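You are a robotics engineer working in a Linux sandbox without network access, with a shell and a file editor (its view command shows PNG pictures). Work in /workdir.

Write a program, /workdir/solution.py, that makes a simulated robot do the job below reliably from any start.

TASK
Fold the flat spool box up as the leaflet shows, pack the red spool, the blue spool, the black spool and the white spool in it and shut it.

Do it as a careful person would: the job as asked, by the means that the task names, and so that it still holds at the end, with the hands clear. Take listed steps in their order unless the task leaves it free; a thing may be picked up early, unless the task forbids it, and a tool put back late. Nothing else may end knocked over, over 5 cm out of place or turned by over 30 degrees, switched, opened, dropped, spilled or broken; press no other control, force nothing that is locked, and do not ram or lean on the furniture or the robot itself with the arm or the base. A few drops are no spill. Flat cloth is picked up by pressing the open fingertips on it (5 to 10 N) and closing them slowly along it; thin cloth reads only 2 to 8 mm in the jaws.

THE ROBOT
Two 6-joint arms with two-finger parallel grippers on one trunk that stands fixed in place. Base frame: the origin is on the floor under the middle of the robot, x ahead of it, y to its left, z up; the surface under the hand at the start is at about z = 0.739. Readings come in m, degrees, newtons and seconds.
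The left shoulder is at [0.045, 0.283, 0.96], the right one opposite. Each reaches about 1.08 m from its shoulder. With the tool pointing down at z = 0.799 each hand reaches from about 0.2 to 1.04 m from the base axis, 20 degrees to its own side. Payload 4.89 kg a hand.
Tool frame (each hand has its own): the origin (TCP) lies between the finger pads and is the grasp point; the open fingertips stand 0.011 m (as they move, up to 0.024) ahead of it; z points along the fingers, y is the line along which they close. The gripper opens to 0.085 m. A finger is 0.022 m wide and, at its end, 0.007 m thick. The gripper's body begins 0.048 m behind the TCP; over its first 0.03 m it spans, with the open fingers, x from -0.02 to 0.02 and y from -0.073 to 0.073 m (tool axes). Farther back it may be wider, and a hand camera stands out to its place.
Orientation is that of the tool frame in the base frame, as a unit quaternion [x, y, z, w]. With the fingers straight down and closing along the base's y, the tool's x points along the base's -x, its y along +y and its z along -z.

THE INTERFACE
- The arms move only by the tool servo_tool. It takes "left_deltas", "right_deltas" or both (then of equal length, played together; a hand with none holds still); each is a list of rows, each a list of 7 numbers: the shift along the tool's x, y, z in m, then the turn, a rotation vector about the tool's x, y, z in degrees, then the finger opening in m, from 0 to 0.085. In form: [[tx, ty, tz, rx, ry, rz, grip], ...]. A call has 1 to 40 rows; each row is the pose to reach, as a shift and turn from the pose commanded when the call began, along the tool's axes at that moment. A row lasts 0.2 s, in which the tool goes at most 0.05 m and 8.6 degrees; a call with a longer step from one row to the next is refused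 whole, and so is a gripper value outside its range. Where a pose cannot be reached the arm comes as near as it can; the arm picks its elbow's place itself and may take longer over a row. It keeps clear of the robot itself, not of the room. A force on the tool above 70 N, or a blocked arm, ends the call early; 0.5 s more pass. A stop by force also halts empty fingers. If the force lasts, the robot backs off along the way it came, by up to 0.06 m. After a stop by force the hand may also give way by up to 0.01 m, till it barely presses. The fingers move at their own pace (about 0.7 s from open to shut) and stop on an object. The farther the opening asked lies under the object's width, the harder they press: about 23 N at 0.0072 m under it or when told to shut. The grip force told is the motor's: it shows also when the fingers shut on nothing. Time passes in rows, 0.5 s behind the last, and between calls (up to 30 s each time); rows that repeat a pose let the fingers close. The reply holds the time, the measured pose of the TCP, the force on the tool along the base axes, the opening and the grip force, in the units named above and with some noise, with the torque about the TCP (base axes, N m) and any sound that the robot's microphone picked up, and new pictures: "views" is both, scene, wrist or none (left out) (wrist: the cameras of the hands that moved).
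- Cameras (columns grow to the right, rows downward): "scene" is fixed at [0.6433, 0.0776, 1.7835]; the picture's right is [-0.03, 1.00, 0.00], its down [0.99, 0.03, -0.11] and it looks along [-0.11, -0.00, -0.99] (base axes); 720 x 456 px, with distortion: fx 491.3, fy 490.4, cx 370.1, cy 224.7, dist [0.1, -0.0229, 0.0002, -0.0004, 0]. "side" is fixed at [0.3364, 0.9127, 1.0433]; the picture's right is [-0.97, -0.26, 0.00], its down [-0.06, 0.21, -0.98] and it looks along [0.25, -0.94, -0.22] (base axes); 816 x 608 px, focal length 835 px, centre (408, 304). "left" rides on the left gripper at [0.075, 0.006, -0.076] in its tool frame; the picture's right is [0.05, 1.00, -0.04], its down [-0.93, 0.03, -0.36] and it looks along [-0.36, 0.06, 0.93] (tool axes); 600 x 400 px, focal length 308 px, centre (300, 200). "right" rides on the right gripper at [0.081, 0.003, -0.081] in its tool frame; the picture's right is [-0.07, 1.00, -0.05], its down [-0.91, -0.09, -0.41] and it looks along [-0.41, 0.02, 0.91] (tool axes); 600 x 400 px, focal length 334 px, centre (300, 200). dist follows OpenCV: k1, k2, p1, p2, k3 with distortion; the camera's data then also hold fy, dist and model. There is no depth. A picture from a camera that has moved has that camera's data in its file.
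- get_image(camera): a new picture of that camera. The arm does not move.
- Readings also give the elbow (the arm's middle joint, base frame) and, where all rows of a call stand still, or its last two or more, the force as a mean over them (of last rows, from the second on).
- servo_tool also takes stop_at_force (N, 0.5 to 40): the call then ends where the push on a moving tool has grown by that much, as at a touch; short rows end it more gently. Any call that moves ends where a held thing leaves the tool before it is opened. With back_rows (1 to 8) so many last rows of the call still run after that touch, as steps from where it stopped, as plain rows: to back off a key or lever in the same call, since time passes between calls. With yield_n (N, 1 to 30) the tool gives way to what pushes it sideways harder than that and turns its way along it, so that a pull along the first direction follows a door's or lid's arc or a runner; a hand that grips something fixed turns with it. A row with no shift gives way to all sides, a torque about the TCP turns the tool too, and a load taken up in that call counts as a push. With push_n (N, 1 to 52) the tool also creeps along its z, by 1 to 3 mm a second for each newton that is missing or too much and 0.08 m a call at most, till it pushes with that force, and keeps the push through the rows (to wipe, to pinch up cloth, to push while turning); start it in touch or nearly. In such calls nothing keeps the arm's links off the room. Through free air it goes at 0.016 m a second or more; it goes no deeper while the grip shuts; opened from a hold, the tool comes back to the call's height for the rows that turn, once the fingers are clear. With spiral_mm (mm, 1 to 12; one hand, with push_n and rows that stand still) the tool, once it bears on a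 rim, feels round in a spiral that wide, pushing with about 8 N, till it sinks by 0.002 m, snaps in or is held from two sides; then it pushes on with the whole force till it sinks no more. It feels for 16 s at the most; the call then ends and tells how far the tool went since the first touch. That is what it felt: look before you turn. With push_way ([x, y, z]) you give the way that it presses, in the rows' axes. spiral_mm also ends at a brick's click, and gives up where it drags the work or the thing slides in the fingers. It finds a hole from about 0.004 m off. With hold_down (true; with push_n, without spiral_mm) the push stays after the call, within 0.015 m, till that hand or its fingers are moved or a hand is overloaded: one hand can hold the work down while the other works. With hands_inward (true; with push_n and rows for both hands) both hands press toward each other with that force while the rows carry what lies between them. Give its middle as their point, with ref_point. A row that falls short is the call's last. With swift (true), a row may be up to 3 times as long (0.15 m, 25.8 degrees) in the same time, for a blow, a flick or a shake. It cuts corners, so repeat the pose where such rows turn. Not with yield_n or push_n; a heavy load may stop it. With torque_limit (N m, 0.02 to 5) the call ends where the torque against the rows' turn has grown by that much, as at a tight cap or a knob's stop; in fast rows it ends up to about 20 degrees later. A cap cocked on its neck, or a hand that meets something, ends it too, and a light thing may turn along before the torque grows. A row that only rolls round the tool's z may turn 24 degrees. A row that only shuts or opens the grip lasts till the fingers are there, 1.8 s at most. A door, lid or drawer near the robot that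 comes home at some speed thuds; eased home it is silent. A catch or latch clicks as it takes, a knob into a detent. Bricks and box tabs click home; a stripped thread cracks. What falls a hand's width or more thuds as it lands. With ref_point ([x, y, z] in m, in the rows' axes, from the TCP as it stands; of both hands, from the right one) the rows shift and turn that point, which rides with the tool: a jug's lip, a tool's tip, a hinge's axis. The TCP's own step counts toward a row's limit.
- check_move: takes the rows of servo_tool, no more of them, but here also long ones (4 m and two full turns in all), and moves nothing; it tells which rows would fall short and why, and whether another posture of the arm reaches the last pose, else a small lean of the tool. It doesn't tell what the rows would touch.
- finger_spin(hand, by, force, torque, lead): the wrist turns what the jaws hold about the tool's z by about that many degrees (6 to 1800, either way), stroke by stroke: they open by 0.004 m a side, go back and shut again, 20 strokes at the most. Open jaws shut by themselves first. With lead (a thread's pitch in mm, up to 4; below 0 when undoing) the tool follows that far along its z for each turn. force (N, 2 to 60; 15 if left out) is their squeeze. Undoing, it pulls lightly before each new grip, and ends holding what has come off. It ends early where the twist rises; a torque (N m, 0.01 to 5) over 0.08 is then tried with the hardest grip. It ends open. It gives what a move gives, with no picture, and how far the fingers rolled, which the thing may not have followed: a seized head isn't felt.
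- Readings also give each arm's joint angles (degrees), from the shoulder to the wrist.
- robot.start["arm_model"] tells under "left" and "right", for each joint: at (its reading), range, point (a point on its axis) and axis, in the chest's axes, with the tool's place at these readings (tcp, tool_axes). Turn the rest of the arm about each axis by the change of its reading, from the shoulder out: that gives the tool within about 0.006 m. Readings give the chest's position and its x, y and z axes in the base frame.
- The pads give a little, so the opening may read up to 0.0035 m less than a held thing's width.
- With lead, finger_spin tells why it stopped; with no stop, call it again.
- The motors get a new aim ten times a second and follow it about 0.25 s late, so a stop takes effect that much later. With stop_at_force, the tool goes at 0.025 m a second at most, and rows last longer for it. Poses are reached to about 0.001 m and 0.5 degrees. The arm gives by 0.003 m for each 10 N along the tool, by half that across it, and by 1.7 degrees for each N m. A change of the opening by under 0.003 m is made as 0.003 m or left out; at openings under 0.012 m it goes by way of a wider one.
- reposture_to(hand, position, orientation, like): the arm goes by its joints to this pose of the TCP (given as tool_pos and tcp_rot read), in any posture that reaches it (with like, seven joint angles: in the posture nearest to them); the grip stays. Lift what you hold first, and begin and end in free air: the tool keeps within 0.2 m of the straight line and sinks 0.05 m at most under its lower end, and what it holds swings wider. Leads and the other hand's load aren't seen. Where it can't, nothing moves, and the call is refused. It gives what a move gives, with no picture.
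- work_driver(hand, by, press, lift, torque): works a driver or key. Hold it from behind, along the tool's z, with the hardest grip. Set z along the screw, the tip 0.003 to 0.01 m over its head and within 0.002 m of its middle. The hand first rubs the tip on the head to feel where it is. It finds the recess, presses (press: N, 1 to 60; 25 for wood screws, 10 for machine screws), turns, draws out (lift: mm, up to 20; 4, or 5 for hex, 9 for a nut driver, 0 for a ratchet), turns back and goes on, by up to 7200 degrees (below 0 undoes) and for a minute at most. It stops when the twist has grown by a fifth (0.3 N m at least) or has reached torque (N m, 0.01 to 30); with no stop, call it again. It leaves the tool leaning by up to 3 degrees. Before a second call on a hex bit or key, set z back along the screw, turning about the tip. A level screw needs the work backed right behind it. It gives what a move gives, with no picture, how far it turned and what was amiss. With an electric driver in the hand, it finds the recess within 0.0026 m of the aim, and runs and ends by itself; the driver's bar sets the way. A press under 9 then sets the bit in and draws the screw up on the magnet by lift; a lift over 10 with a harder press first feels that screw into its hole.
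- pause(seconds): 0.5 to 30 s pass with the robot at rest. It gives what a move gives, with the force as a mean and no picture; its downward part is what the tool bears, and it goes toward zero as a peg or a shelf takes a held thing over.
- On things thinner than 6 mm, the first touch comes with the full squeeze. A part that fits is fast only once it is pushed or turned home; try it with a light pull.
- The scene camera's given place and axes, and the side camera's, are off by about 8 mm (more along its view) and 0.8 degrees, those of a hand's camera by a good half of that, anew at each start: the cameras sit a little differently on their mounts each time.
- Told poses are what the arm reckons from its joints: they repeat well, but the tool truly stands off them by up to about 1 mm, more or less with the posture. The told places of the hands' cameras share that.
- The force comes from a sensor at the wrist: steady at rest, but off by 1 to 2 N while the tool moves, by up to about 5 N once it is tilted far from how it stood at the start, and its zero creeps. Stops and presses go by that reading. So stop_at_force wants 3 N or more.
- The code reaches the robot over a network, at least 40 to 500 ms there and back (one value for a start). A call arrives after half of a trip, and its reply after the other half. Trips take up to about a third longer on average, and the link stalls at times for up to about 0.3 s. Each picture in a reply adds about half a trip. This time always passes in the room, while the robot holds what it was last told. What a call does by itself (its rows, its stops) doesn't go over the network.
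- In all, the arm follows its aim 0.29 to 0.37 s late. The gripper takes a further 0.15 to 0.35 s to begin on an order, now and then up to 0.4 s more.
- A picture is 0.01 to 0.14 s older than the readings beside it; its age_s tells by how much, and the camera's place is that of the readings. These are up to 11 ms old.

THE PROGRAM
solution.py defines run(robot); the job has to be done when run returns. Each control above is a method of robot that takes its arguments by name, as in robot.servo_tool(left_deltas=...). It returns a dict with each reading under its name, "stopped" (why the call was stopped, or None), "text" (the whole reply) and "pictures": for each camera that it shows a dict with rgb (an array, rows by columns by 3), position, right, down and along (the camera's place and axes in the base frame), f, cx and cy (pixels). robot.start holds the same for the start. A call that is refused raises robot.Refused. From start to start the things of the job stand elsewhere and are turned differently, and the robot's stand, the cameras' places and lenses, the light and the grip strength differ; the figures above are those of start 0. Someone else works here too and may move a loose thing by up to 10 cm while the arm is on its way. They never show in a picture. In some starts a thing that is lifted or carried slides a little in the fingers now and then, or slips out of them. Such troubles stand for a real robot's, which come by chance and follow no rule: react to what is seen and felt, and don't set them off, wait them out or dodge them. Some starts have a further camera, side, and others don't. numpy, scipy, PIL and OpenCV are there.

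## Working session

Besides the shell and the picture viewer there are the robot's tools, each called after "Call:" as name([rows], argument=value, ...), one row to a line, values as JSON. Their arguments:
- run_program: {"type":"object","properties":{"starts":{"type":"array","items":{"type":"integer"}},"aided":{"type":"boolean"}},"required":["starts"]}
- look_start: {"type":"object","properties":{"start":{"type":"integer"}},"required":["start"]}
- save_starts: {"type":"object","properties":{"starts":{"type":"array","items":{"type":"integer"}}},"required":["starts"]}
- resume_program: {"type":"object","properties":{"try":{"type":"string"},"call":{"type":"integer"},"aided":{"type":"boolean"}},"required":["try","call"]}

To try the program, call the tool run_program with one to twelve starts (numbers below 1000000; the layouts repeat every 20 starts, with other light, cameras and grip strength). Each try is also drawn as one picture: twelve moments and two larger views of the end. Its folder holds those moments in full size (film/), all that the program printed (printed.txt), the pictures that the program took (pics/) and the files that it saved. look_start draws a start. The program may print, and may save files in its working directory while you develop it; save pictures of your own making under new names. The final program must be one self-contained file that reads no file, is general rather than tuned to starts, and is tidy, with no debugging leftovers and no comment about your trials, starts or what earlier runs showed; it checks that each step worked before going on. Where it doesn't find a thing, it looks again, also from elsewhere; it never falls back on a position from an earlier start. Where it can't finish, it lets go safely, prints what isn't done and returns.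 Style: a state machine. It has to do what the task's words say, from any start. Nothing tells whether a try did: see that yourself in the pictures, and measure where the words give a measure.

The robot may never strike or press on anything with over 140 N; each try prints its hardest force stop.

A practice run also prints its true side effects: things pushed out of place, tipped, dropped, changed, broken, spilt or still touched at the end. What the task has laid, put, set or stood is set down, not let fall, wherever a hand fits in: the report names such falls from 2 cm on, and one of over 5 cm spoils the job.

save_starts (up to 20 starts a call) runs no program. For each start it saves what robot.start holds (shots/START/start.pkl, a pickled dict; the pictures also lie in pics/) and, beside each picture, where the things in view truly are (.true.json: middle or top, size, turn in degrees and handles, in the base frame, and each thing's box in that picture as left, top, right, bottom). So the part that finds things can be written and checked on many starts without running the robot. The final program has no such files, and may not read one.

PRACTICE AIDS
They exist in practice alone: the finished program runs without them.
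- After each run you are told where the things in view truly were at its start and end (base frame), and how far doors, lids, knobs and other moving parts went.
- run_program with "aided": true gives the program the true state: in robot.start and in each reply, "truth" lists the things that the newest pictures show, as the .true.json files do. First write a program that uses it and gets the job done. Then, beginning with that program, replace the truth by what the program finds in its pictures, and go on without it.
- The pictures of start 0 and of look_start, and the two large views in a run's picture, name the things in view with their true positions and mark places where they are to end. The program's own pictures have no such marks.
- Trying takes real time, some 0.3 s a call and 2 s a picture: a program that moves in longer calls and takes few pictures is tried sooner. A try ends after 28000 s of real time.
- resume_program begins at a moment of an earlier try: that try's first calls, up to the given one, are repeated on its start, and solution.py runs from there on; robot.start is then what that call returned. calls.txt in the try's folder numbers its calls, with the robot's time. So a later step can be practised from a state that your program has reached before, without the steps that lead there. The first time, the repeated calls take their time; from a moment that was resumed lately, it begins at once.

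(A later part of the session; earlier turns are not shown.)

```bash
cd /workdir && cat > dev/stats2.py <<'E'
import json,glob,numpy as np,pickle,sys
for s in map(int,sys.argv[1:]):
    T={}
    for f in glob.glob(f'shots/{s}/pics/*.true.json'):
        for t in json.load(open(f))['things']: T[t['name']]=t
    b=T['flat spool box']
    c=np.array(b['centre']); 
    v=np.array(T['flat spool box lid']['pivot'])-np.array(T['flat spool box inner wall']['pivot']); v/=np.linalg.norm(v)
    R=np.array([[v[1],-v[0],0],v,[0,0,1]])
    print(s,b)
    for n,t in T.items():
        if 'pivot' in t:
            f=lambda p:np.round(R@(np.array(p)-c)*1000,1)
            print('  ',n[15:].ljust(16),f(t['centre']),'piv',f(t['pivot']),'ax',np.round(R@t['axis'],1),[f(h) for h in t.get('handles',[])],t['now'],t['shut_open'])
E
python3 dev/stats2.py 0 1 4
```

```text
0 {'name': 'flat spool box', 'centre': [0.633, 0.008, 0.741], 'size': [0.163, 0.173, 0.003], 'yaw': -13.0, 'tilt': 0, 'foot_top_z': [0.739, 0.742], 'box': [58, 151, 190, 279]}
   inner wall       [  -0.4 -151.1    0. ] piv [ 1.000e-01 -1.315e+02  0.000e+00] ax [-1.  0.  0.] [array([ 1.000e-01, -1.623e+02,  0.000e+00])] 0.0 [90.0, 0.0]
   wall top         [  -0.6 -128.5    0. ] piv [  -0.3 -125.4    0. ] ax [-1.  0.  0.] [] 0.0 [90.0, 0.0]
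   front wall       [   0.2 -105.8    0. ] piv [ -0.2 -86.3   0. ] ax [-1.  0.  0.] [] -0.0 [90.0, 0.0]
   right front ear  [ 101.1 -106.7    0. ] piv [101.7 -82.9   0. ] ax [-1.  0.  0.] [array([  96.2, -125.3,    0. ])] 0.0 [90.0, 0.0]
   left lid wing    [-91.6 210.6   0. ] piv [-77.6 207.8   0. ] ax [0. 1. 0.] [array([-99.8, 219. ,   0. ])] 0.0 [90.0, 0.0]
   left back ear    [-100.9  105.7    0. ] piv [-101.9   83.9    0. ] ax [ 1. -0.  0.] [array([-92.4, 122.1,   0. ])] 0.0 [90.0, 0.0]
   left front ear   [-101.2 -107.     0. ] piv [-101.8  -82.5    0. ] ax [-1.  0.  0.] [array([ -92.7, -125.6,    0. ])] 0.0 [90.0, 0.0]
   right side       [101.6   0.3   0. ] piv [81.   0.6  0. ] ax [-0. -1.  0.] [] 0.0 [90.0, 0.0]
   lid              [ -0.5 207.4   0. ] piv [1.000e-01 1.264e+02 0.000e+00] ax [ 1. -0.  0.] [] 0.0 [90.0, 0.0]
   back wall        [ -0.4 106.7   0. ] piv [ 0.  87.3  0. ] ax [ 1. -0.  0.] [] -0.0 [90.0, 0.0]
1 {'name': 'flat spool box', 'centre': [0.712, -0.035, 0.746], 'size': [0.163, 0.173, 0.003], 'yaw': 22.0, 'tilt': 0, 'foot_top_z': [0.745, 0.748], 'box': [0, 70, 96, 238]}
   lid flap         [-3.000e-01  3.034e+02  0.000e+00] piv [1.000e-01 2.882e+02 0.000e+00] ax [1. 0. 0.] [array([-2.00e-01,  3.12e+02,  0.00e+00])] 0.0 [90.0, 0.0]
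   left front ear   [-100.6 -107.5    0. ] piv [-101.8  -83.4    0. ] ax [-1. -0.  0.] [array([ -92.8, -125.7,    0. ])] 0.0 [90.0, 0.0]
   right lid wing   [ 91.7 210.    0. ] piv [ 76.7 207.3   0. ] ax [ 0. -1.  0.] [array([100.4, 218.4,   0. ])] 0.0 [90.0, 0.0]
   left side        [-101.     0.2    0. ] piv [-81.7   0.1   0. ] ax [-0.  1.  0.] [] 0.0 [90.0, 0.0]
   lid              [  0.4 207.4   0. ] piv [  0.3 125.7   0. ] ax [1. 0. 0.] [] 0.0 [90.0, 0.0]
   front wall       [  -0.2 -106.4    0. ] piv [ -0.1 -87.1   0. ] ax [-1. -0.  0.] [] -0.0 [90.0, 0.0]
   wall top         [  -0.5 -128.9    0. ] piv [  -0.3 -125.7    0. ] ax [-1. -0.  0.] [] 0.0 [90.0, 0.0]
   inner wall       [   0.2 -151.7    0. ] piv [   0.3 -132.4    0. ] ax [-1. -0.  0.] [array([   0.2, -162.5,    0. ])] 0.0 [90.0, 0.0]
   left lid wing    [-92.3 209.7   0. ] piv [-77.3 207.    0. ] ax [-0.  1.  0.] [array([-99.8, 218. ,   0. ])] 0.0 [90.0, 0.0]
   right back ear   [100.8 105.3   0. ] piv [101.8  83.4   0. ] ax [1. 0. 0.] [array([ 96.7, 122. ,   0. ])] 0.0 [90.0, 0.0]Traceback (most recent call last):
  File "/workdir/dev/stats2.py", line 8, in <module>
    v=np.array(T['flat spool box lid']['pivot'])-np.array(T['flat spool box inner wall']['pivot']); v/=np.linalg.norm(v)
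                                                          ~^^^^^^^^^^^^^^^^^^^^^^^^^^^^^
KeyError: 'flat spool box inner wall'
```

```bash
cd /workdir && grep -h -o '{"name": "leaflet"[^}]*}' shots/*/pics/*.true.json | head -30; python3 -c "
from PIL import Image
W=Image.new('RGB',(408*5,304*4))
for i in range(20):
    im=Image.open(f'shots/{i}/pics/000_side.png').resize((408,304))
    W.paste(im,((i%5)*408,(i//5)*304))
W.save(f'dev/m0.png')
"; for i in $(seq 0 19); do cat shots/$i/pics/000_side.json | cut -c1-60; echo -n " "; cat shots/$i/pics/000_scene.json | cut -c1-45;  done | paste - - 
```

```text
{"name": "leaflet", "centre": [0.897, 0.17, 0.868], "size": [0.42, 0.193, 0.265], "yaw": -77.0, "tilt": 0, "foot_top_z": [0.735, 1.001], "box": [0, 188, 392, 400]}
{"name": "leaflet", "centre": [0.897, 0.17, 0.868], "size": [0.42, 0.193, 0.265], "yaw": -77.0, "tilt": 0, "foot_top_z": [0.735, 1.001], "box": [357, 224, 600, 400]}
{"name": "leaflet", "centre": [0.897, 0.17, 0.868], "size": [0.42, 0.193, 0.265], "yaw": -77.0, "tilt": 0, "foot_top_z": [0.735, 1.001], "box": [256, -2, 496, 124]}
{"name": "leaflet", "centre": [0.897, 0.17, 0.868], "size": [0.42, 0.193, 0.265], "yaw": -77.0, "tilt": 0, "foot_top_z": [0.735, 1.001], "box": [437, 155, 767, 417]}
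{"name": "leaflet", "centre": [0.896, 0.233, 0.875], "size": [0.42, 0.193, 0.265], "yaw": -71.0, "tilt": 0, "foot_top_z": [0.742, 1.008], "box": [90, 194, 430, 400]}
{"name": "leaflet", "centre": [0.896, 0.233, 0.875], "size": [0.42, 0.193, 0.265], "yaw": -71.0, "tilt": 0, "foot_top_z": [0.742, 1.008], "box": [523, 317, 600, 400]}
{"name": "leaflet", "centre": [0.896, 0.233, 0.875], "size": [0.42, 0.193, 0.265], "yaw": -71.0, "tilt": 0, "foot_top_z": [0.742, 1.008], "box": [190, -3, 433, 166]}
{"name": "leaflet", "centre": [0.896, 0.233, 0.875], "size": [0.42, 0.193, 0.265], "yaw": -71.0, "tilt": 0, "foot_top_z": [0.742, 1.008], "box": [485, 108, 775, 387]}
{"name": "leaflet", "centre": [0.984, -0.21, 0.865], "size": [0.42, 0.193, 0.265], "yaw": -103.0, "tilt": 0, "foot_top_z": [0.732, 0.997], "box": [0, 321, 245, 400]}
{"name": "leaflet", "centre": [0.984, -0.21, 0.865], "size": [0.42, 0.193, 0.265], "yaw": -103.0, "tilt": 0, "foot_top_z": [0.732, 0.997], "box": [268, 273, 600, 400]}
{"name": "leaflet", "centre": [0.984, -0.21, 0.865], "size": [0.42, 0.193, 0.265], "yaw": -103.0, "tilt": 0, "foot_top_z": [0.732, 0.997], "box": [429, -7, 718, 239]}
{"name": "leaflet", "centre": [0.984, -0.21, 0.865], "size": [0.42, 0.193, 0.265], "yaw": -103.0, "tilt": 0, "foot_top_z": [0.732, 0.997], "box": [0, 126, 317, 396]}
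{"position": [0.3364, 0.9127, 1.0433], "right": [-0.9658, -0	 {"position": [0.6433, 0.0776, 1.7835], "right
{"position": [0.1305, -1.0883, 1.2514], "right": [0.8956, -0	 {"position": [0.486, 0.0249, 1.8372], "right"
{"position": [0.3735, -0.8738, 1.1229], "right": [0.9328, -0	 {"position": [0.2529, -0.1568, 2.1249], "righ
{"position": [0.3097, -0.721, 1.0553], "right": [0.9363, -0.	 {"position": [0.3215, -0.019, 1.7521], "right
{"position": [0.2178, 0.6986, 1.055], "right": [-0.8262, -0.	 {"position": [0.5283, 0.0591, 1.7818], "right
{"position": [0.5576, -0.7413, 1.2168], "right": [0.9992, -0	 {"position": [0.3045, 0.1796, 1.8462], "right
{"position": [0.2674, -0.7447, 1.0855], "right": [0.8549, -0	 {"position": [0.3384, -0.06, 1.7899], "right"
{"position": [0.311, 0.6816, 1.0576], "right": [-0.9353, -0.	 {"position": [0.4324, -0.1783, 1.8195], "righ
{"position": [0.5115, -0.86, 1.2279], "right": [0.9882, -0.1	 {"position": [0.3241, -0.0133, 1.8213], "righ
{"position": [0.2873, 0.7293, 1.2708], "right": [-0.9434, -0	 {"position": [0.2887, -0.2325, 1.7259], "righ
{"position": [0.0062, -0.7172, 1.2074], "right": [0.6722, -0	 {"position": [0.2239, -0.0887, 1.7837], "righ
{"position": [0.2298, -0.582, 1.1008], "right": [0.8455, -0.	 {"position": [0.4841, -0.0247, 1.729], "right
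{"position": [0.1605, 0.8438, 1.1586], "right": [-0.7535, -0	 {"position": [0.6492, 0.2968, 1.7776], "right
{"position": [0.3761, 0.8253, 1.2404], "right": [-0.9254, -0	 {"position": [0.4707, -0.1906, 1.8278], "righ
{"position": [0.6033, -0.9138, 1.1913], "right": [0.9864, -0	 {"position": [0.3711, -0.1891, 1.7127], "righ
{"position": [0.4202, -0.9204, 1.0984], "right": [0.9809, -0	 {"position": [0.3952, -0.2356, 1.7381], "righ
{"position": [0.3084, 0.7938, 1.0508], "right": [-0.9501, -0	 {"position": [0.3317, -0.0058, 1.7884], "righ
{"position": [0.3771, -0.808, 1.0578], "right": [0.951, -0.3	 {"position": [0.4019, 0.1035, 1.7384], "right
{"position": [0.1668, 0.7717, 1.0592], "right": [-0.8155, -0	 {"position": [0.5653, 0.0405, 1.8368], "right
{"position": [0.0492, 0.6948, 1.2329], "right": [-0.8276, -0	 {"position": [0.1503, -0.1973, 2.1145], "righ
```

View /workdir/dev/m0.png

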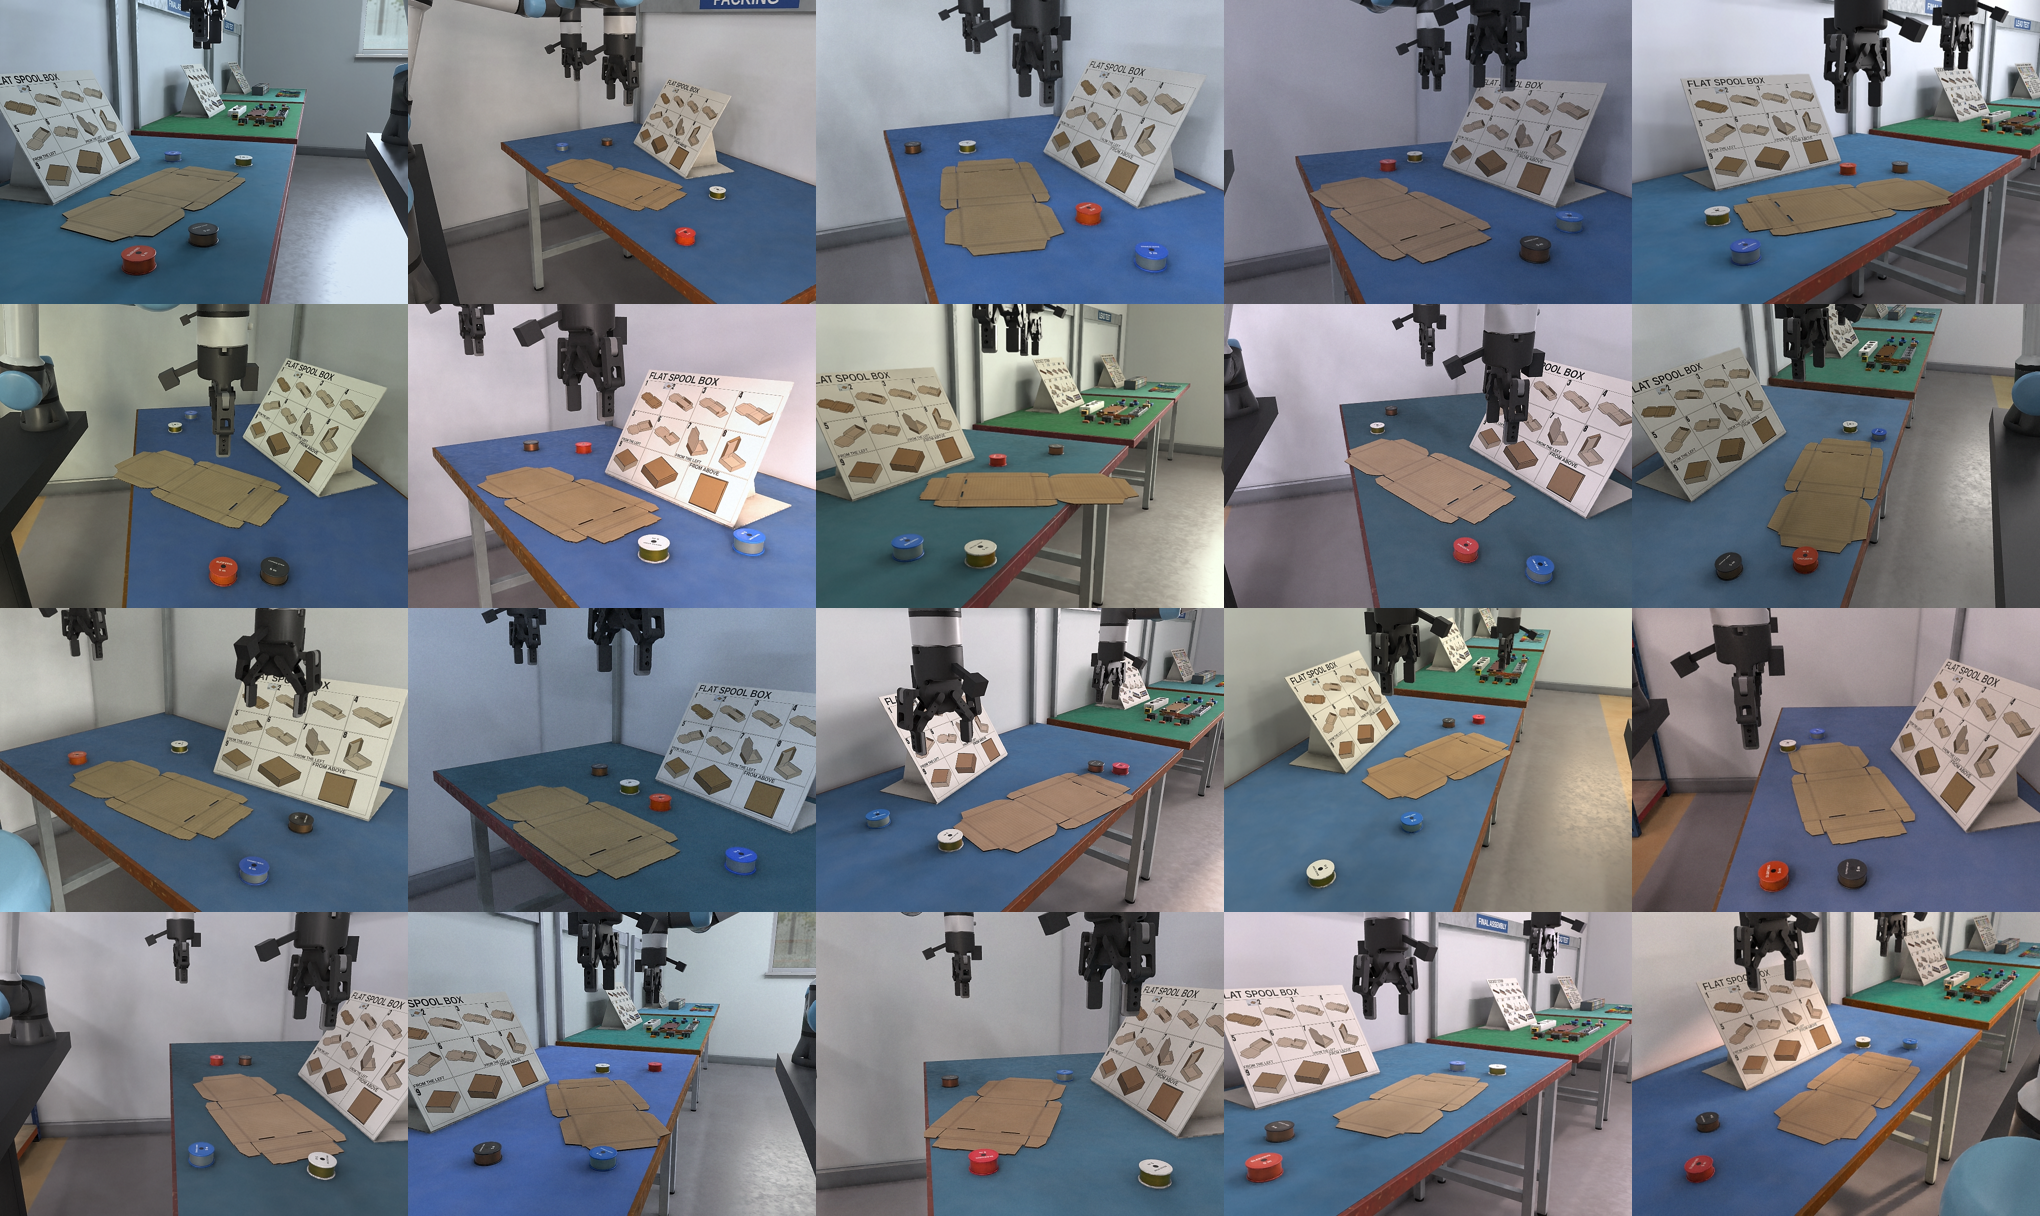

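```bash
cd /workdir && cat > dev/lib0.py <<'E'
import numpy as np, cv2, pickle
from scipy.spatial.transform import Rotation as Rot
np.set_printoptions(precision=4,suppress=True,linewidth=160)
def unit(v):
    v=np.asarray(v,float); return v/np.linalg.norm(v)
def frame(z,x=None,y=None):
    z=unit(z)
    if x is not None:
        y=unit(np.cross(z,x)); x=np.cross(y,z)
    else:
        x=unit(np.cross(y,z)); y=np.cross(z,x)
    return np.column_stack([x,y,z])
class Bot:
    def __init__(s,robot):
        s.r=robot; s.last=robot.start; s.cmd={}; s.grip={}
        for h in('left','right'):
            s.cmd[h]=s.meas(h); s.grip[h]=min(.085,s.last[h+'_opening'])
    def meas(s,h):
        return np.array(s.last[h+'_tool_pos']),Rot.from_quat(s.last[h+'_tcp_rot']).as_matrix()
    def go(s,h,p,R=None,g=None,v=.04,w=8,hold=1,**kw):
        p0,R0=s.cmd[h]; R=R0 if R is None else R; g=s.grip[h] if g is None else g
        p=np.array(p,float)
        rv=Rot.from_matrix(R0.T@R).as_rotvec(degrees=True); d=R0.T@(p-p0)
        n=int(max(1,np.ceil(np.linalg.norm(d)/v),np.ceil(np.linalg.norm(rv)/w)))
        rows=[[*(d*min(1,k/n)),*(rv*min(1,k/n)),g] for k in range(1,n+1+hold)]
        s.last=s.r.servo_tool(**{h+'_deltas':[[float(a) for a in r] for r in rows]},**kw)
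        s.grip[h]=g
        s.cmd[h]=(p,R) if not s.last['stopped'] else s.meas(h)
        print(h,p,'->',s.meas(h)[0],s.last[h+'_ft_force'],s.last['stopped'])
        return s.last
E
cat > dev/e1.py <<'E'
def run(robot):
    b=Bot(robot)
    D=frame([0,0,-1],x=[-1,0,0])
    b.go('left',[.45,.4,1.05],D)
    R=frame([.5,0,-.86],x=[-1,0,0])
    for p in ([.78,0,1.0],[.86,.1,1.02],[.86,-.1,1.02],[.82,.1,.94],[.82,-.1,.94]):
        b.go('right',p,R,views='wrist')
    R=frame([-.4,0,-.91],x=[-1,0,0])
    pics=[]
    for p in ([.64,0,1.0],[.63,-.08,.85],[.70,.2,.85],[.66,.1,.85],[.55,-.07,.79],[.74,-.11,.79],[.62,-.11,.78],[.58,.13,.79],[.63,.28,.79]):
        r=b.go('right',p,R,views='wrist'); pics.append(r['pictures']['right'])
    pickle.dump(pics,open('blank_pics.pkl','wb'))
    print(r['text'])
    print(r.get('truth'))
E
cat dev/lib0.py dev/e1.py > solution.py
```

```text
(no output)
```

Call:
run_program(starts=[0], aided=true)

```text
start 0: the program ran to its end; ended at 35 s after 15 calls; force stops 0; side effects: none; picture: runs/002_start0/film.png
truly, at the start (base frame, m): flat spool box middle [0.633, 0.008, 0.741], turned -13.0 degrees; red spool middle [0.571, 0.399, 0.751], turned -99.0 degrees; flat spool box inside top [0.633, 0.01, 0.742], turned -13.0 degrees; blue spool middle [0.74, -0.238, 0.751], turned 87.0 degrees; black spool middle [0.503, 0.286, 0.751], turned -131.0 degrees; white spool middle [0.525, -0.241, 0.751], turned -79.0 degrees; flat spool box inner wall middle [0.598, -0.139, 0.741], turned to 0.0 degrees (shut 90.0, open 0.0); flat spool box wall top middle [0.603, -0.117, 0.741], turned to 0.0 degrees (shut 90.0, open 0.0); flat spool box front wall middle [0.609, -0.095, 0.741], turned to -0.0 degrees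 (shut 90.0, open 0.0); flat spool box right front ear middle [0.707, -0.119, 0.741], turned to 0.0 degrees (shut 90.0, open 0.0); flat spool box left lid wing middle [0.592, 0.234, 0.741], turned to 0.0 degrees (shut 90.0, open 0.0); flat spool box left back ear middle [0.559, 0.134, 0.741], turned to 0.0 degrees (shut 90.0, open 0.0); flat spool box left front ear middle [0.51, -0.073, 0.741], turned to 0.0 degrees (shut 90.0, open 0.0); flat spool box right side middle [0.732, -0.015, 0.741], turned to 0.0 degrees (shut 90.0, open 0.0); flat spool box lid middle [0.68, 0.21, 0.741], turned to 0.0 degrees (shut 90.0, open 0.0); flat spool box back wall middle [0.657, 0.112, 0.741], turned to -0.0 degrees (shut 90.0, open 0.0)
truly, at the end (base frame, m): flat spool box middle [0.633, 0.008, 0.741], turned -13.0 degrees; red spool middle [0.571, 0.399, 0.751], turned -99.0 degrees; flat spool box inside top [0.633, 0.01, 0.742], turned -13.0 degrees; blue spool middle [0.74, -0.238, 0.751], turned 87.0 degrees; black spool middle [0.503, 0.286, 0.751], turned -131.0 degrees; white spool middle [0.525, -0.241, 0.751], turned -79.0 degrees; flat spool box left lid wing middle [0.592, 0.234, 0.741], turned to 0.0 degrees (shut 90.0, open 0.0); flat spool box lid middle [0.68, 0.21, 0.741], turned to 0.0 degrees (shut 90.0, open 0.0); flat spool box left back ear middle [0.559, 0.134, 0.741], turned to 0.0 degrees (shut 90.0, open 0.0); flat spool box back wall middle [0.657, 0.112, 0.741], turned to -0.0 degrees (shut 90.0, open 0.0); flat spool box lid flap middle [0.702, 0.304, 0.741], turned to 0.0 degrees (shut 90.0, open 0.0); flat spool box right lid wing middle [0.77, 0.192, 0.741], turned to 0.0 degrees (shut 90.0, open 0.0); flat spool box right back ear middle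 [0.755, 0.088, 0.741], turned to 0.0 degrees (shut 90.0, open 0.0); flat spool box left side middle [0.535, 0.032, 0.741], turned to 0.0 degrees (shut 90.0, open 0.0); flat spool box right side middle [0.732, -0.015, 0.741], turned to 0.0 degrees (shut 90.0, open 0.0); flat spool box left front ear middle [0.51, -0.073, 0.741], turned to 0.0 degrees (shut 90.0, open 0.0)
truly, parts that move: flat spool box inner wall turns from 90 (shut) to 0 (open) degrees: 0 at the start, 0 to 0 on the way, 0 at the end; flat spool box wall top turns from 90 (shut) to 0 (open) degrees: 0 at the start, 0 to 0 on the way, 0 at the end; flat spool box front wall turns from 90 (shut) to 0 (open) degrees: -0 at the start, -0 to -0 on the way, -0 at the end; flat spool box right front ear turns from 90 (shut) to 0 (open) degrees: 0 at the start, 0 to 0 on the way, 0 at the end; flat spool box left lid wing turns from 90 (shut) to 0 (open) degrees: 0 at the start, 0 to 0 on the way, 0 at the end; flat spool box left back ear turns from 90 (shut) to 0 (open) degrees: 0 at the start, 0 to 0 on the way, 0 at the end; flat spool box left front ear turns from 90 (shut) to 0 (open) degrees: 0 at the start, 0 to 0 on the way, 0 at the end; flat spool box right side turns from 90 (shut) to 0 (open) degrees: 0 at the start, 0 to 0 on the way, 0 at the end
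.74, -0.238, 0.751], 'size': [0.051, 0.051, 0.023], 'yaw': 87.0, 'tilt': 0, 'foot_top_z': [0.739, 0.762]}, {'name': 'black spool', 'centre': [0.503, 0.286, 0.751], 'size': [0.051, 0.051, 0.023], 'yaw': -131.0, 'tilt': 0, 'foot_top_z': [0.739, 0.762]}, {'name': 'white spool', 'centre': [0.525, -0.241, 0.751], 'size': [0.051, 0.051, 0.023], 'yaw': -79.0, 'tilt': 0, 'foot_top_z': [0.739, 0.762]}, {'name': 'flat spool box left lid wing', 'centre': [0.592, 0.234, 0.741], 'handles': [[0.586, 0.244, 0.741]], 'moves': 'turns', 'axis': [0.23, 0.97, 0.0], 'pivot': [0.605, 0.228, 0.741], 'now': 0.0, 'shut_open': [90.0, 0.0]}, {'name': 'flat spool box lid', 'centre': [0.68, 0.21, 0.741], 'moves': 'turns', 'axis': [0.97, -0.23, 0.0], 'pivot': [0.662, 0.131, 0.741], 'now': 0.0, 'shut_open': [90.0, 0.0]}, {'name': 'flat spool box left back ear', 'centre': [0.559, 0.134, 0.741], 'handles': [[0.571, 0.148, 0.741]], 'moves': 'turns', 'axis': [0.97, -0.23, 0.0], 'pivot': [0.553, 0.113, 0.741], 'now': 0.0, 'shut_open': [90.0, 0.0]}, {'name': 'flat spool box back wall', 'centre': [0.657, 0.112, 0.741], 'moves': 'turns', 'axis': [0.97, -0.23, 0.0], 'pivot': [0.653, 0.093, 0.741], 'now': -0.0, 'shut_open': [90.0, 0.0]}, {'name': 'flat spool box lid flap', 'centre': [0.702, 0.304, 0.741], 'handles': [[0.704, 0.312, 0.741]], 'moves': 'turns', 'axis': [0.97, -0.23, 0.0], 'pivot': [0.699, 0.289, 0.741], 'now': 0.0, 'shut_open': [90.0, 0.0]}, {'name': 'flat spool box right lid wing', 'centre': [0.77, 0.192, 0.741], 'handles': [[0.78, 0.198, 0.741]], 'moves': 'turns', 'axis': [-0.23, -0.97, 0.0], 'pivot': [0.755, 0.193, 0.741], 'now': 0.0, 'shut_open': [90.0, 0.0]}, {'name': 'flat spool box right back ear', 'centre': [0.755, 0.088, 0.741], 'handles': [[0.755, 0.105, 0.741]], 'moves': 'turns', 'axis':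 [0.97, -0.23, 0.0], 'pivot': [0.751, 0.066, 0.741], 'now': 0.0, 'shut_open': [90.0, 0.0]}, {'name': 'flat spool box left side', 'centre': [0.535, 0.032, 0.741], 'moves': 'turns', 'axis': [0.23, 0.97, 0.0], 'pivot': [0.554, 0.027, 0.741], 'now': 0.0, 'shut_open': [90.0, 0.0]}, {'name': 'flat spool box right side', 'centre': [0.732, -0.015, 0.741], 'moves': 'turns', 'axis': [-0.23, -0.97, 0.0], 'pivot': [0.712, -0.01, 0.741], 'now': 0.0, 'shut_open': [90.0, 0.0]}, {'name': 'flat spool box left front ear', 'centre': [0.51, -0.073, 0.741], 'handles': [[0.514, -0.093, 0.741]], 'moves': 'turns', 'axis': [-0.97, 0.23, 0.0], 'pivot': [0.515, -0.049, 0.741], 'now': 0.0, 'shut_open': [90.0, 0.0]}]
```

```bash
cd /workdir; ls -R runs/ | head -70; cut -c1-200 runs/002_start0/printed.txt; cat runs/002_start0/calls.txt | cut -c1-200
```

```text
runs/:
002_start0

runs/002_start0:
blank_pics.pkl
calls.txt
film
film.png
pics
printed.txt
solution.py

runs/002_start0/film:
00_0s.png
01_6s.png
02_6s.png
03_14s.png
04_14s.png
05_21s.png
06_21s.png
07_28s.png
08_28s.png
09_34s.png
10_34s.png
11_35s.png

runs/002_start0/pics:
000_left.json
000_left.png
000_right.json
000_right.png
000_scene.json
000_scene.png
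000_side.json
000_side.png
002_right.json
002_right.png
003_right.json
003_right.png
005_right.json
005_right.png
006_right.json
006_right.png
007_right.json
007_right.png
009_right.json
009_right.png
010_right.json
010_right.png
011_right.json
011_right.png
013_right.json
013_right.png
014_right.json
014_right.png
015_right.json
015_right.png
017_right.json
017_right.png
018_right.json
018_right.png
019_right.json
019_right.png
left [0.45 0.4  1.05] -> [0.45   0.4001 1.0504] [-0.2, -0.9, 0.1] None
right [0.78 0.   1.  ] -> [0.7796 0.0002 0.9994] [0.2, 0.3, 0.4] None
right [0.86 0.1  1.02] -> [0.8593 0.1    1.0203] [-0.1, -0.1, 0.7] None
right [ 0.86 -0.1   1.02] -> [ 0.8597 -0.1002  1.0203] [0.2, 0.8, 0.6] None
right [0.82 0.1  0.94] -> [0.8201 0.1006 0.9401] [0.1, -0.4, 0.9] None
right [ 0.82 -0.1   0.94] -> [ 0.8197 -0.1     0.94  ] [0.3, 0.7, 0.7] None
right [0.64 0.   1.  ] -> [ 0.6392 -0.      1.0004] [0.1, 0.1, -0.7] None
right [ 0.63 -0.08  0.85] -> [ 0.6294 -0.0799  0.8498] [-0.3, 0.3, 0.1] None
right [0.7  0.2  0.85] -> [0.6822 0.1325 0.8497] [0.1, -0.5, 0.0] None
right [0.66 0.1  0.85] -> [0.6422 0.0322 0.8498] [-0.1, 0.0, -0.9] None
right [ 0.55 -0.07  0.79] -> [ 0.532  -0.1373  0.789 ] [-0.4, 0.4, -0.3] None
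right [ 0.74 -0.11  0.79] -> [ 0.7221 -0.1779  0.7892] [-0.7, -0.2, -0.4] None
right [ 0.62 -0.11  0.78] -> [ 0.6022 -0.1772  0.7792] [0.3, 0.2, -0.3] None
right [0.58 0.13 0.79] -> [0.5623 0.0627 0.79  ] [-0.2, -0.6, -0.8] None
right [0.63 0.28 0.79] -> [0.6123 0.2122 0.7897] [-0.4, -0.1, -0.4] None
t: 34.4
left_tool_pos: [0.4496, 0.3998, 1.0502]
left_tcp_rot: [0.002, 1.0, -0.001, 0.0]
left_ft_force: [-0.3, -0.4, 0.0]
left_ft_torque: [0.05, -0.05, -0.01]
left_opening: 0.0853
left_grip_force: 0.1
left_joint angles: [-17.2, -16.1, 0.0, 117.3, 101.1, 89.9, -17.3]
left_elbow: [-0.051, 0.3779, 1.368]
right_tool_pos: [0.6123, 0.2122, 0.7897]
right_tcp_rot: [0.001, 0.979, -0.001, -0.206]
right_ft_force: [-0.4, -0.1, -0.4]
right_ft_torque: [0.04, -0.03, 0.02]
right_opening: 0.0853
right_grip_force: 0.1
right_joint angles: [35.7, 75.5, 0.0, 17.5, 73.3, 76.4, 33.5]
right_elbow: [0.3901, -0.1739, 1.0659]
right joints allow a turn about the tool's z of: [140.0, -200.0]
chest position: [-0.0001, -0.0001, 0.96]
chest axes: [[1.0, 0.0001, 0.0001], [-0.0001, 1.0, 0.0001], [-0.0001, -0.0001, 1.0]]
[{'name': 'flat spool box', 'centre': [0.633, 0.008, 0.741], 'size': [0.163, 0.173, 0.003], 'yaw': -13.0, 'tilt': 0, 'foot_top_z': [0.739, 0.742]}, {'name': 'red spool', 'centre': [0.571, 0.399, 0.751
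1 2.0 s servo_tool
2 4.4 s servo_tool
3 6.4 s servo_tool
4 8.7 s servo_tool
5 11.1 s servo_tool
6 13.5 s servo_tool
7 16.1 s servo_tool
8 18.4 s servo_tool
9 21.1 s servo_tool
10 23.0 s servo_tool
11 25.5 s servo_tool
12 27.7 s servo_tool
13 29.8 s servo_tool
14 32.4 s servo_tool
15 34.4 s servo_tool
```

```bash
cd /workdir && cat > dev/mont.py <<'E'
import sys
from PIL import Image
out=sys.argv[1]; cols=int(sys.argv[2]); sc=float(sys.argv[3]); fs=sys.argv[4:]
ims=[Image.open(f).convert('RGB') for f in fs]
w=int(max(i.width for i in ims)*sc); h=int(max(i.height for i in ims)*sc)
W=Image.new('RGB',(w*cols,h*((len(ims)+cols-1)//cols)))
for k,i in enumerate(ims): W.paste(i.resize((int(i.width*sc),int(i.height*sc)),Image.LANCZOS),((k%cols)*w,(k//cols)*h))
W.save(out)
E
cd runs/002_start0/pics; python3 ../../../dev/mont.py /workdir/dev/m0.png 2 1.6 003_right.png 005_right.png 006_right.png 007_right.png
```

```text
(no output)
```

View /workdir/dev/m0.png

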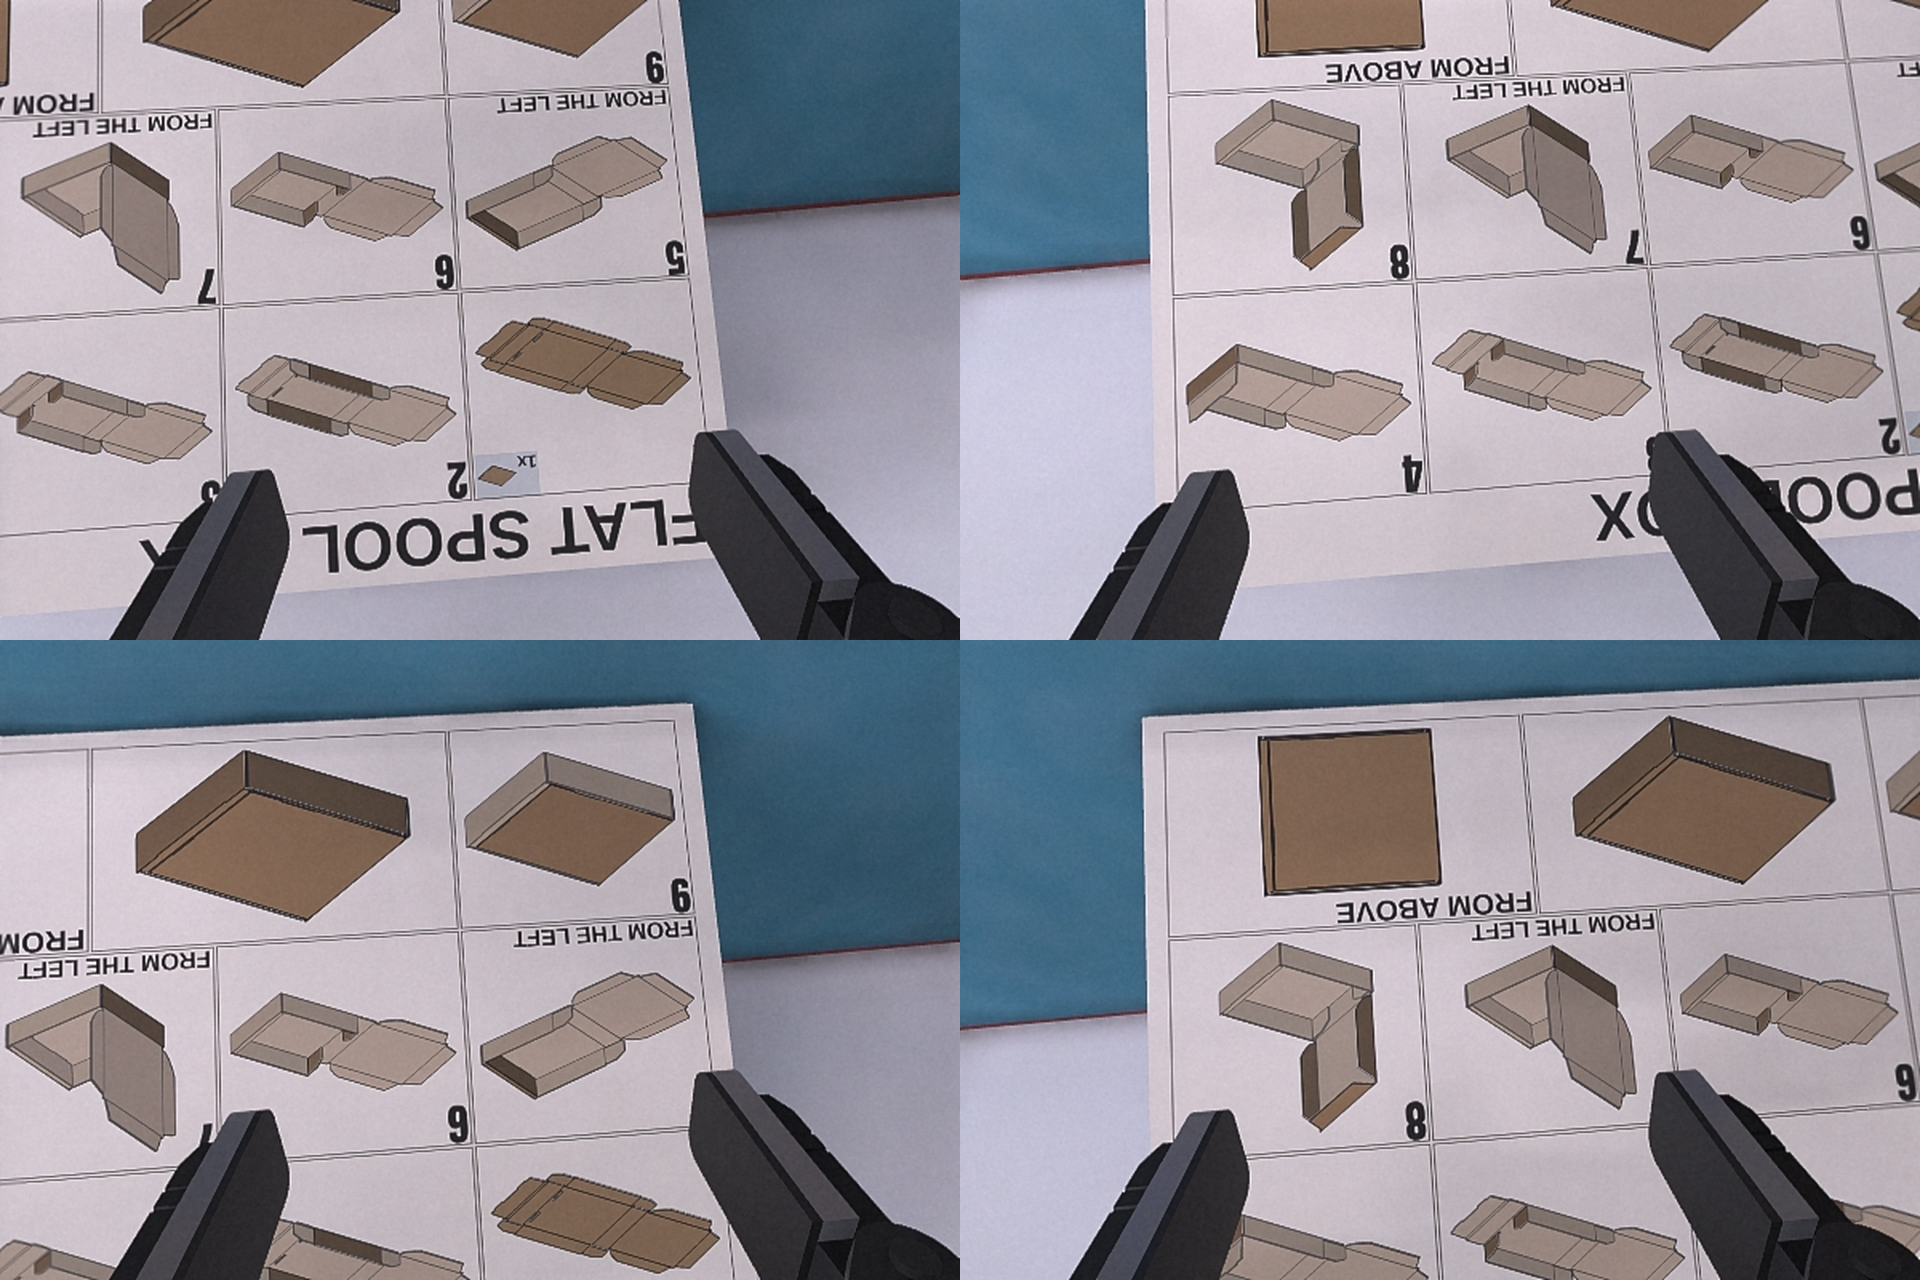

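```bash
cd /workdir/runs/002_start0/pics; python3 ../../../dev/mont.py /workdir/dev/m0.png 3 1.1 009_right.png 010_right.png 011_right.png 013_right.png 014_right.png 015_right.png 017_right.png 018_right.png 019_right.png
```

```text
(no output)
```

View /workdir/dev/m0.png

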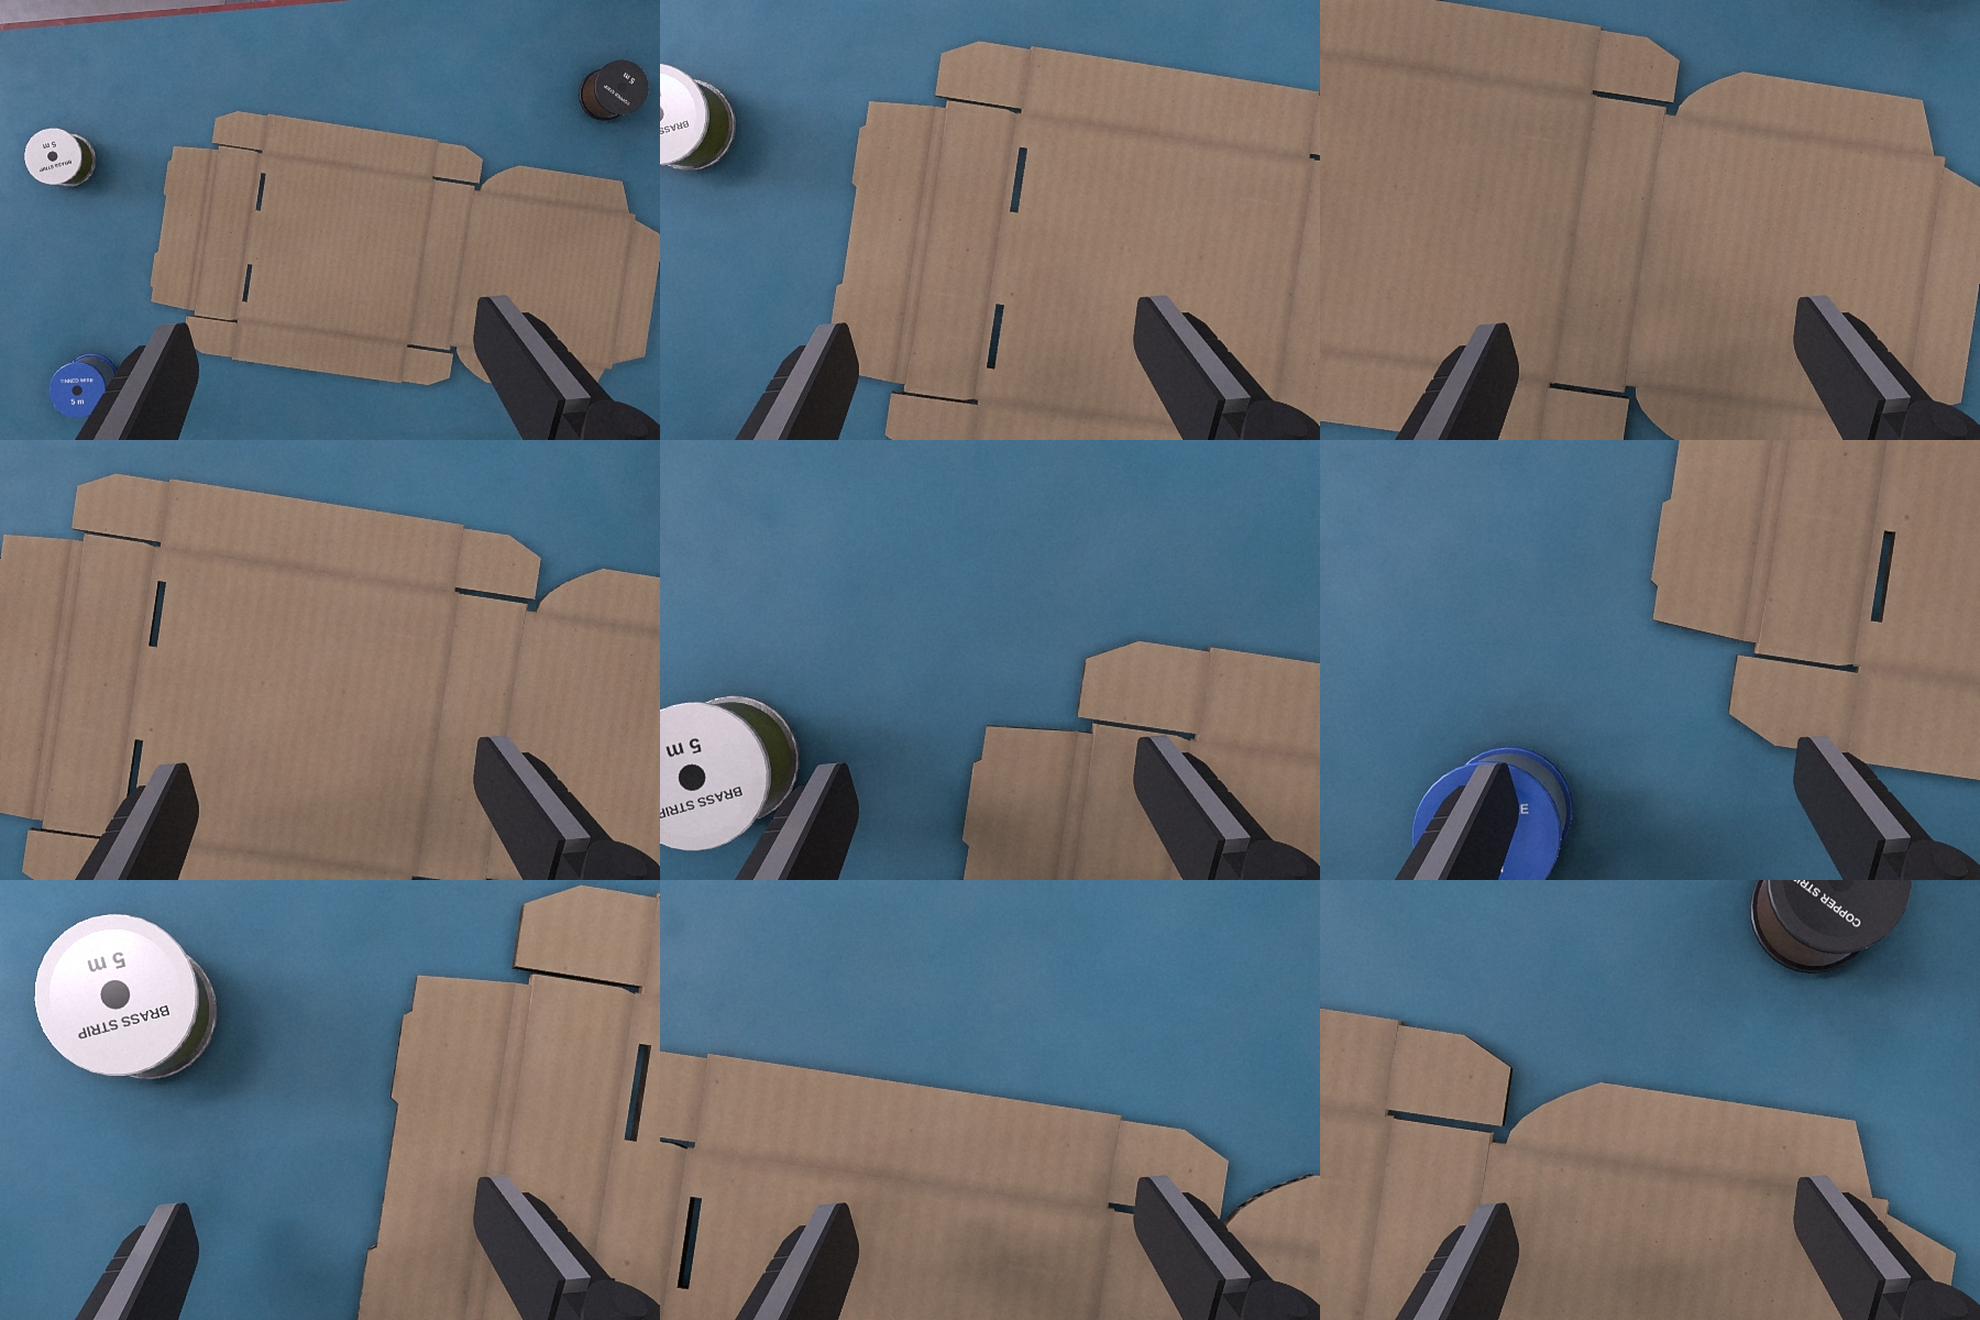

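```bash
cd /workdir && cat > dev/rect.py <<'E'
import pickle,numpy as np,cv2
P=pickle.load(open('runs/002_start0/blank_pics.pkl','rb'))
c=np.array([.633,.008,.7423]); a=np.radians(-13.2)
X=np.array([np.cos(a),np.sin(a),0]);Y=np.array([-np.sin(a),np.cos(a),0])
S=3.6
ys=np.arange(-190,340,1/S); xs=np.arange(-135,135,1/S)
G=c+xs[:,None,None]*X/1000+ys[None,:,None]*Y/1000
outs=[]
for k in (0,1,2,3):
    p=P[k]; d=G-p['position']; z=d@p['along']
    u=p['cx']+p['f']*(d@p['right'])/z-.5; v=p['cy']+p['f']*(d@p['down'])/z-.5
    outs.append(cv2.remap(p['rgb'],u.astype('f4'),v.astype('f4'),cv2.INTER_CUBIC))
o=outs[1].copy(); o[:,int(230*S):]=outs[2][:,int(230*S):]
o=np.ascontiguousarray(o)
for y in range(-180,340,20):
    u=int((y+190)*S); cv2.line(o,(u,0),(u,2000),(255,255,255),1); cv2.putText(o,str(y),(u+2,12),0,.45,(255,255,0),1)
for x in range(-120,130,20):
    u=int((x+135)*S); cv2.line(o,(0,u),(3000,u),(255,255,255),1); cv2.putText(o,str(x),(2,u-2),0,.45,(255,255,0),1)
cv2.imwrite('dev/m0.png',o[...,::-1])
E
python3 dev/rect.py
```

```text
(no output)
```

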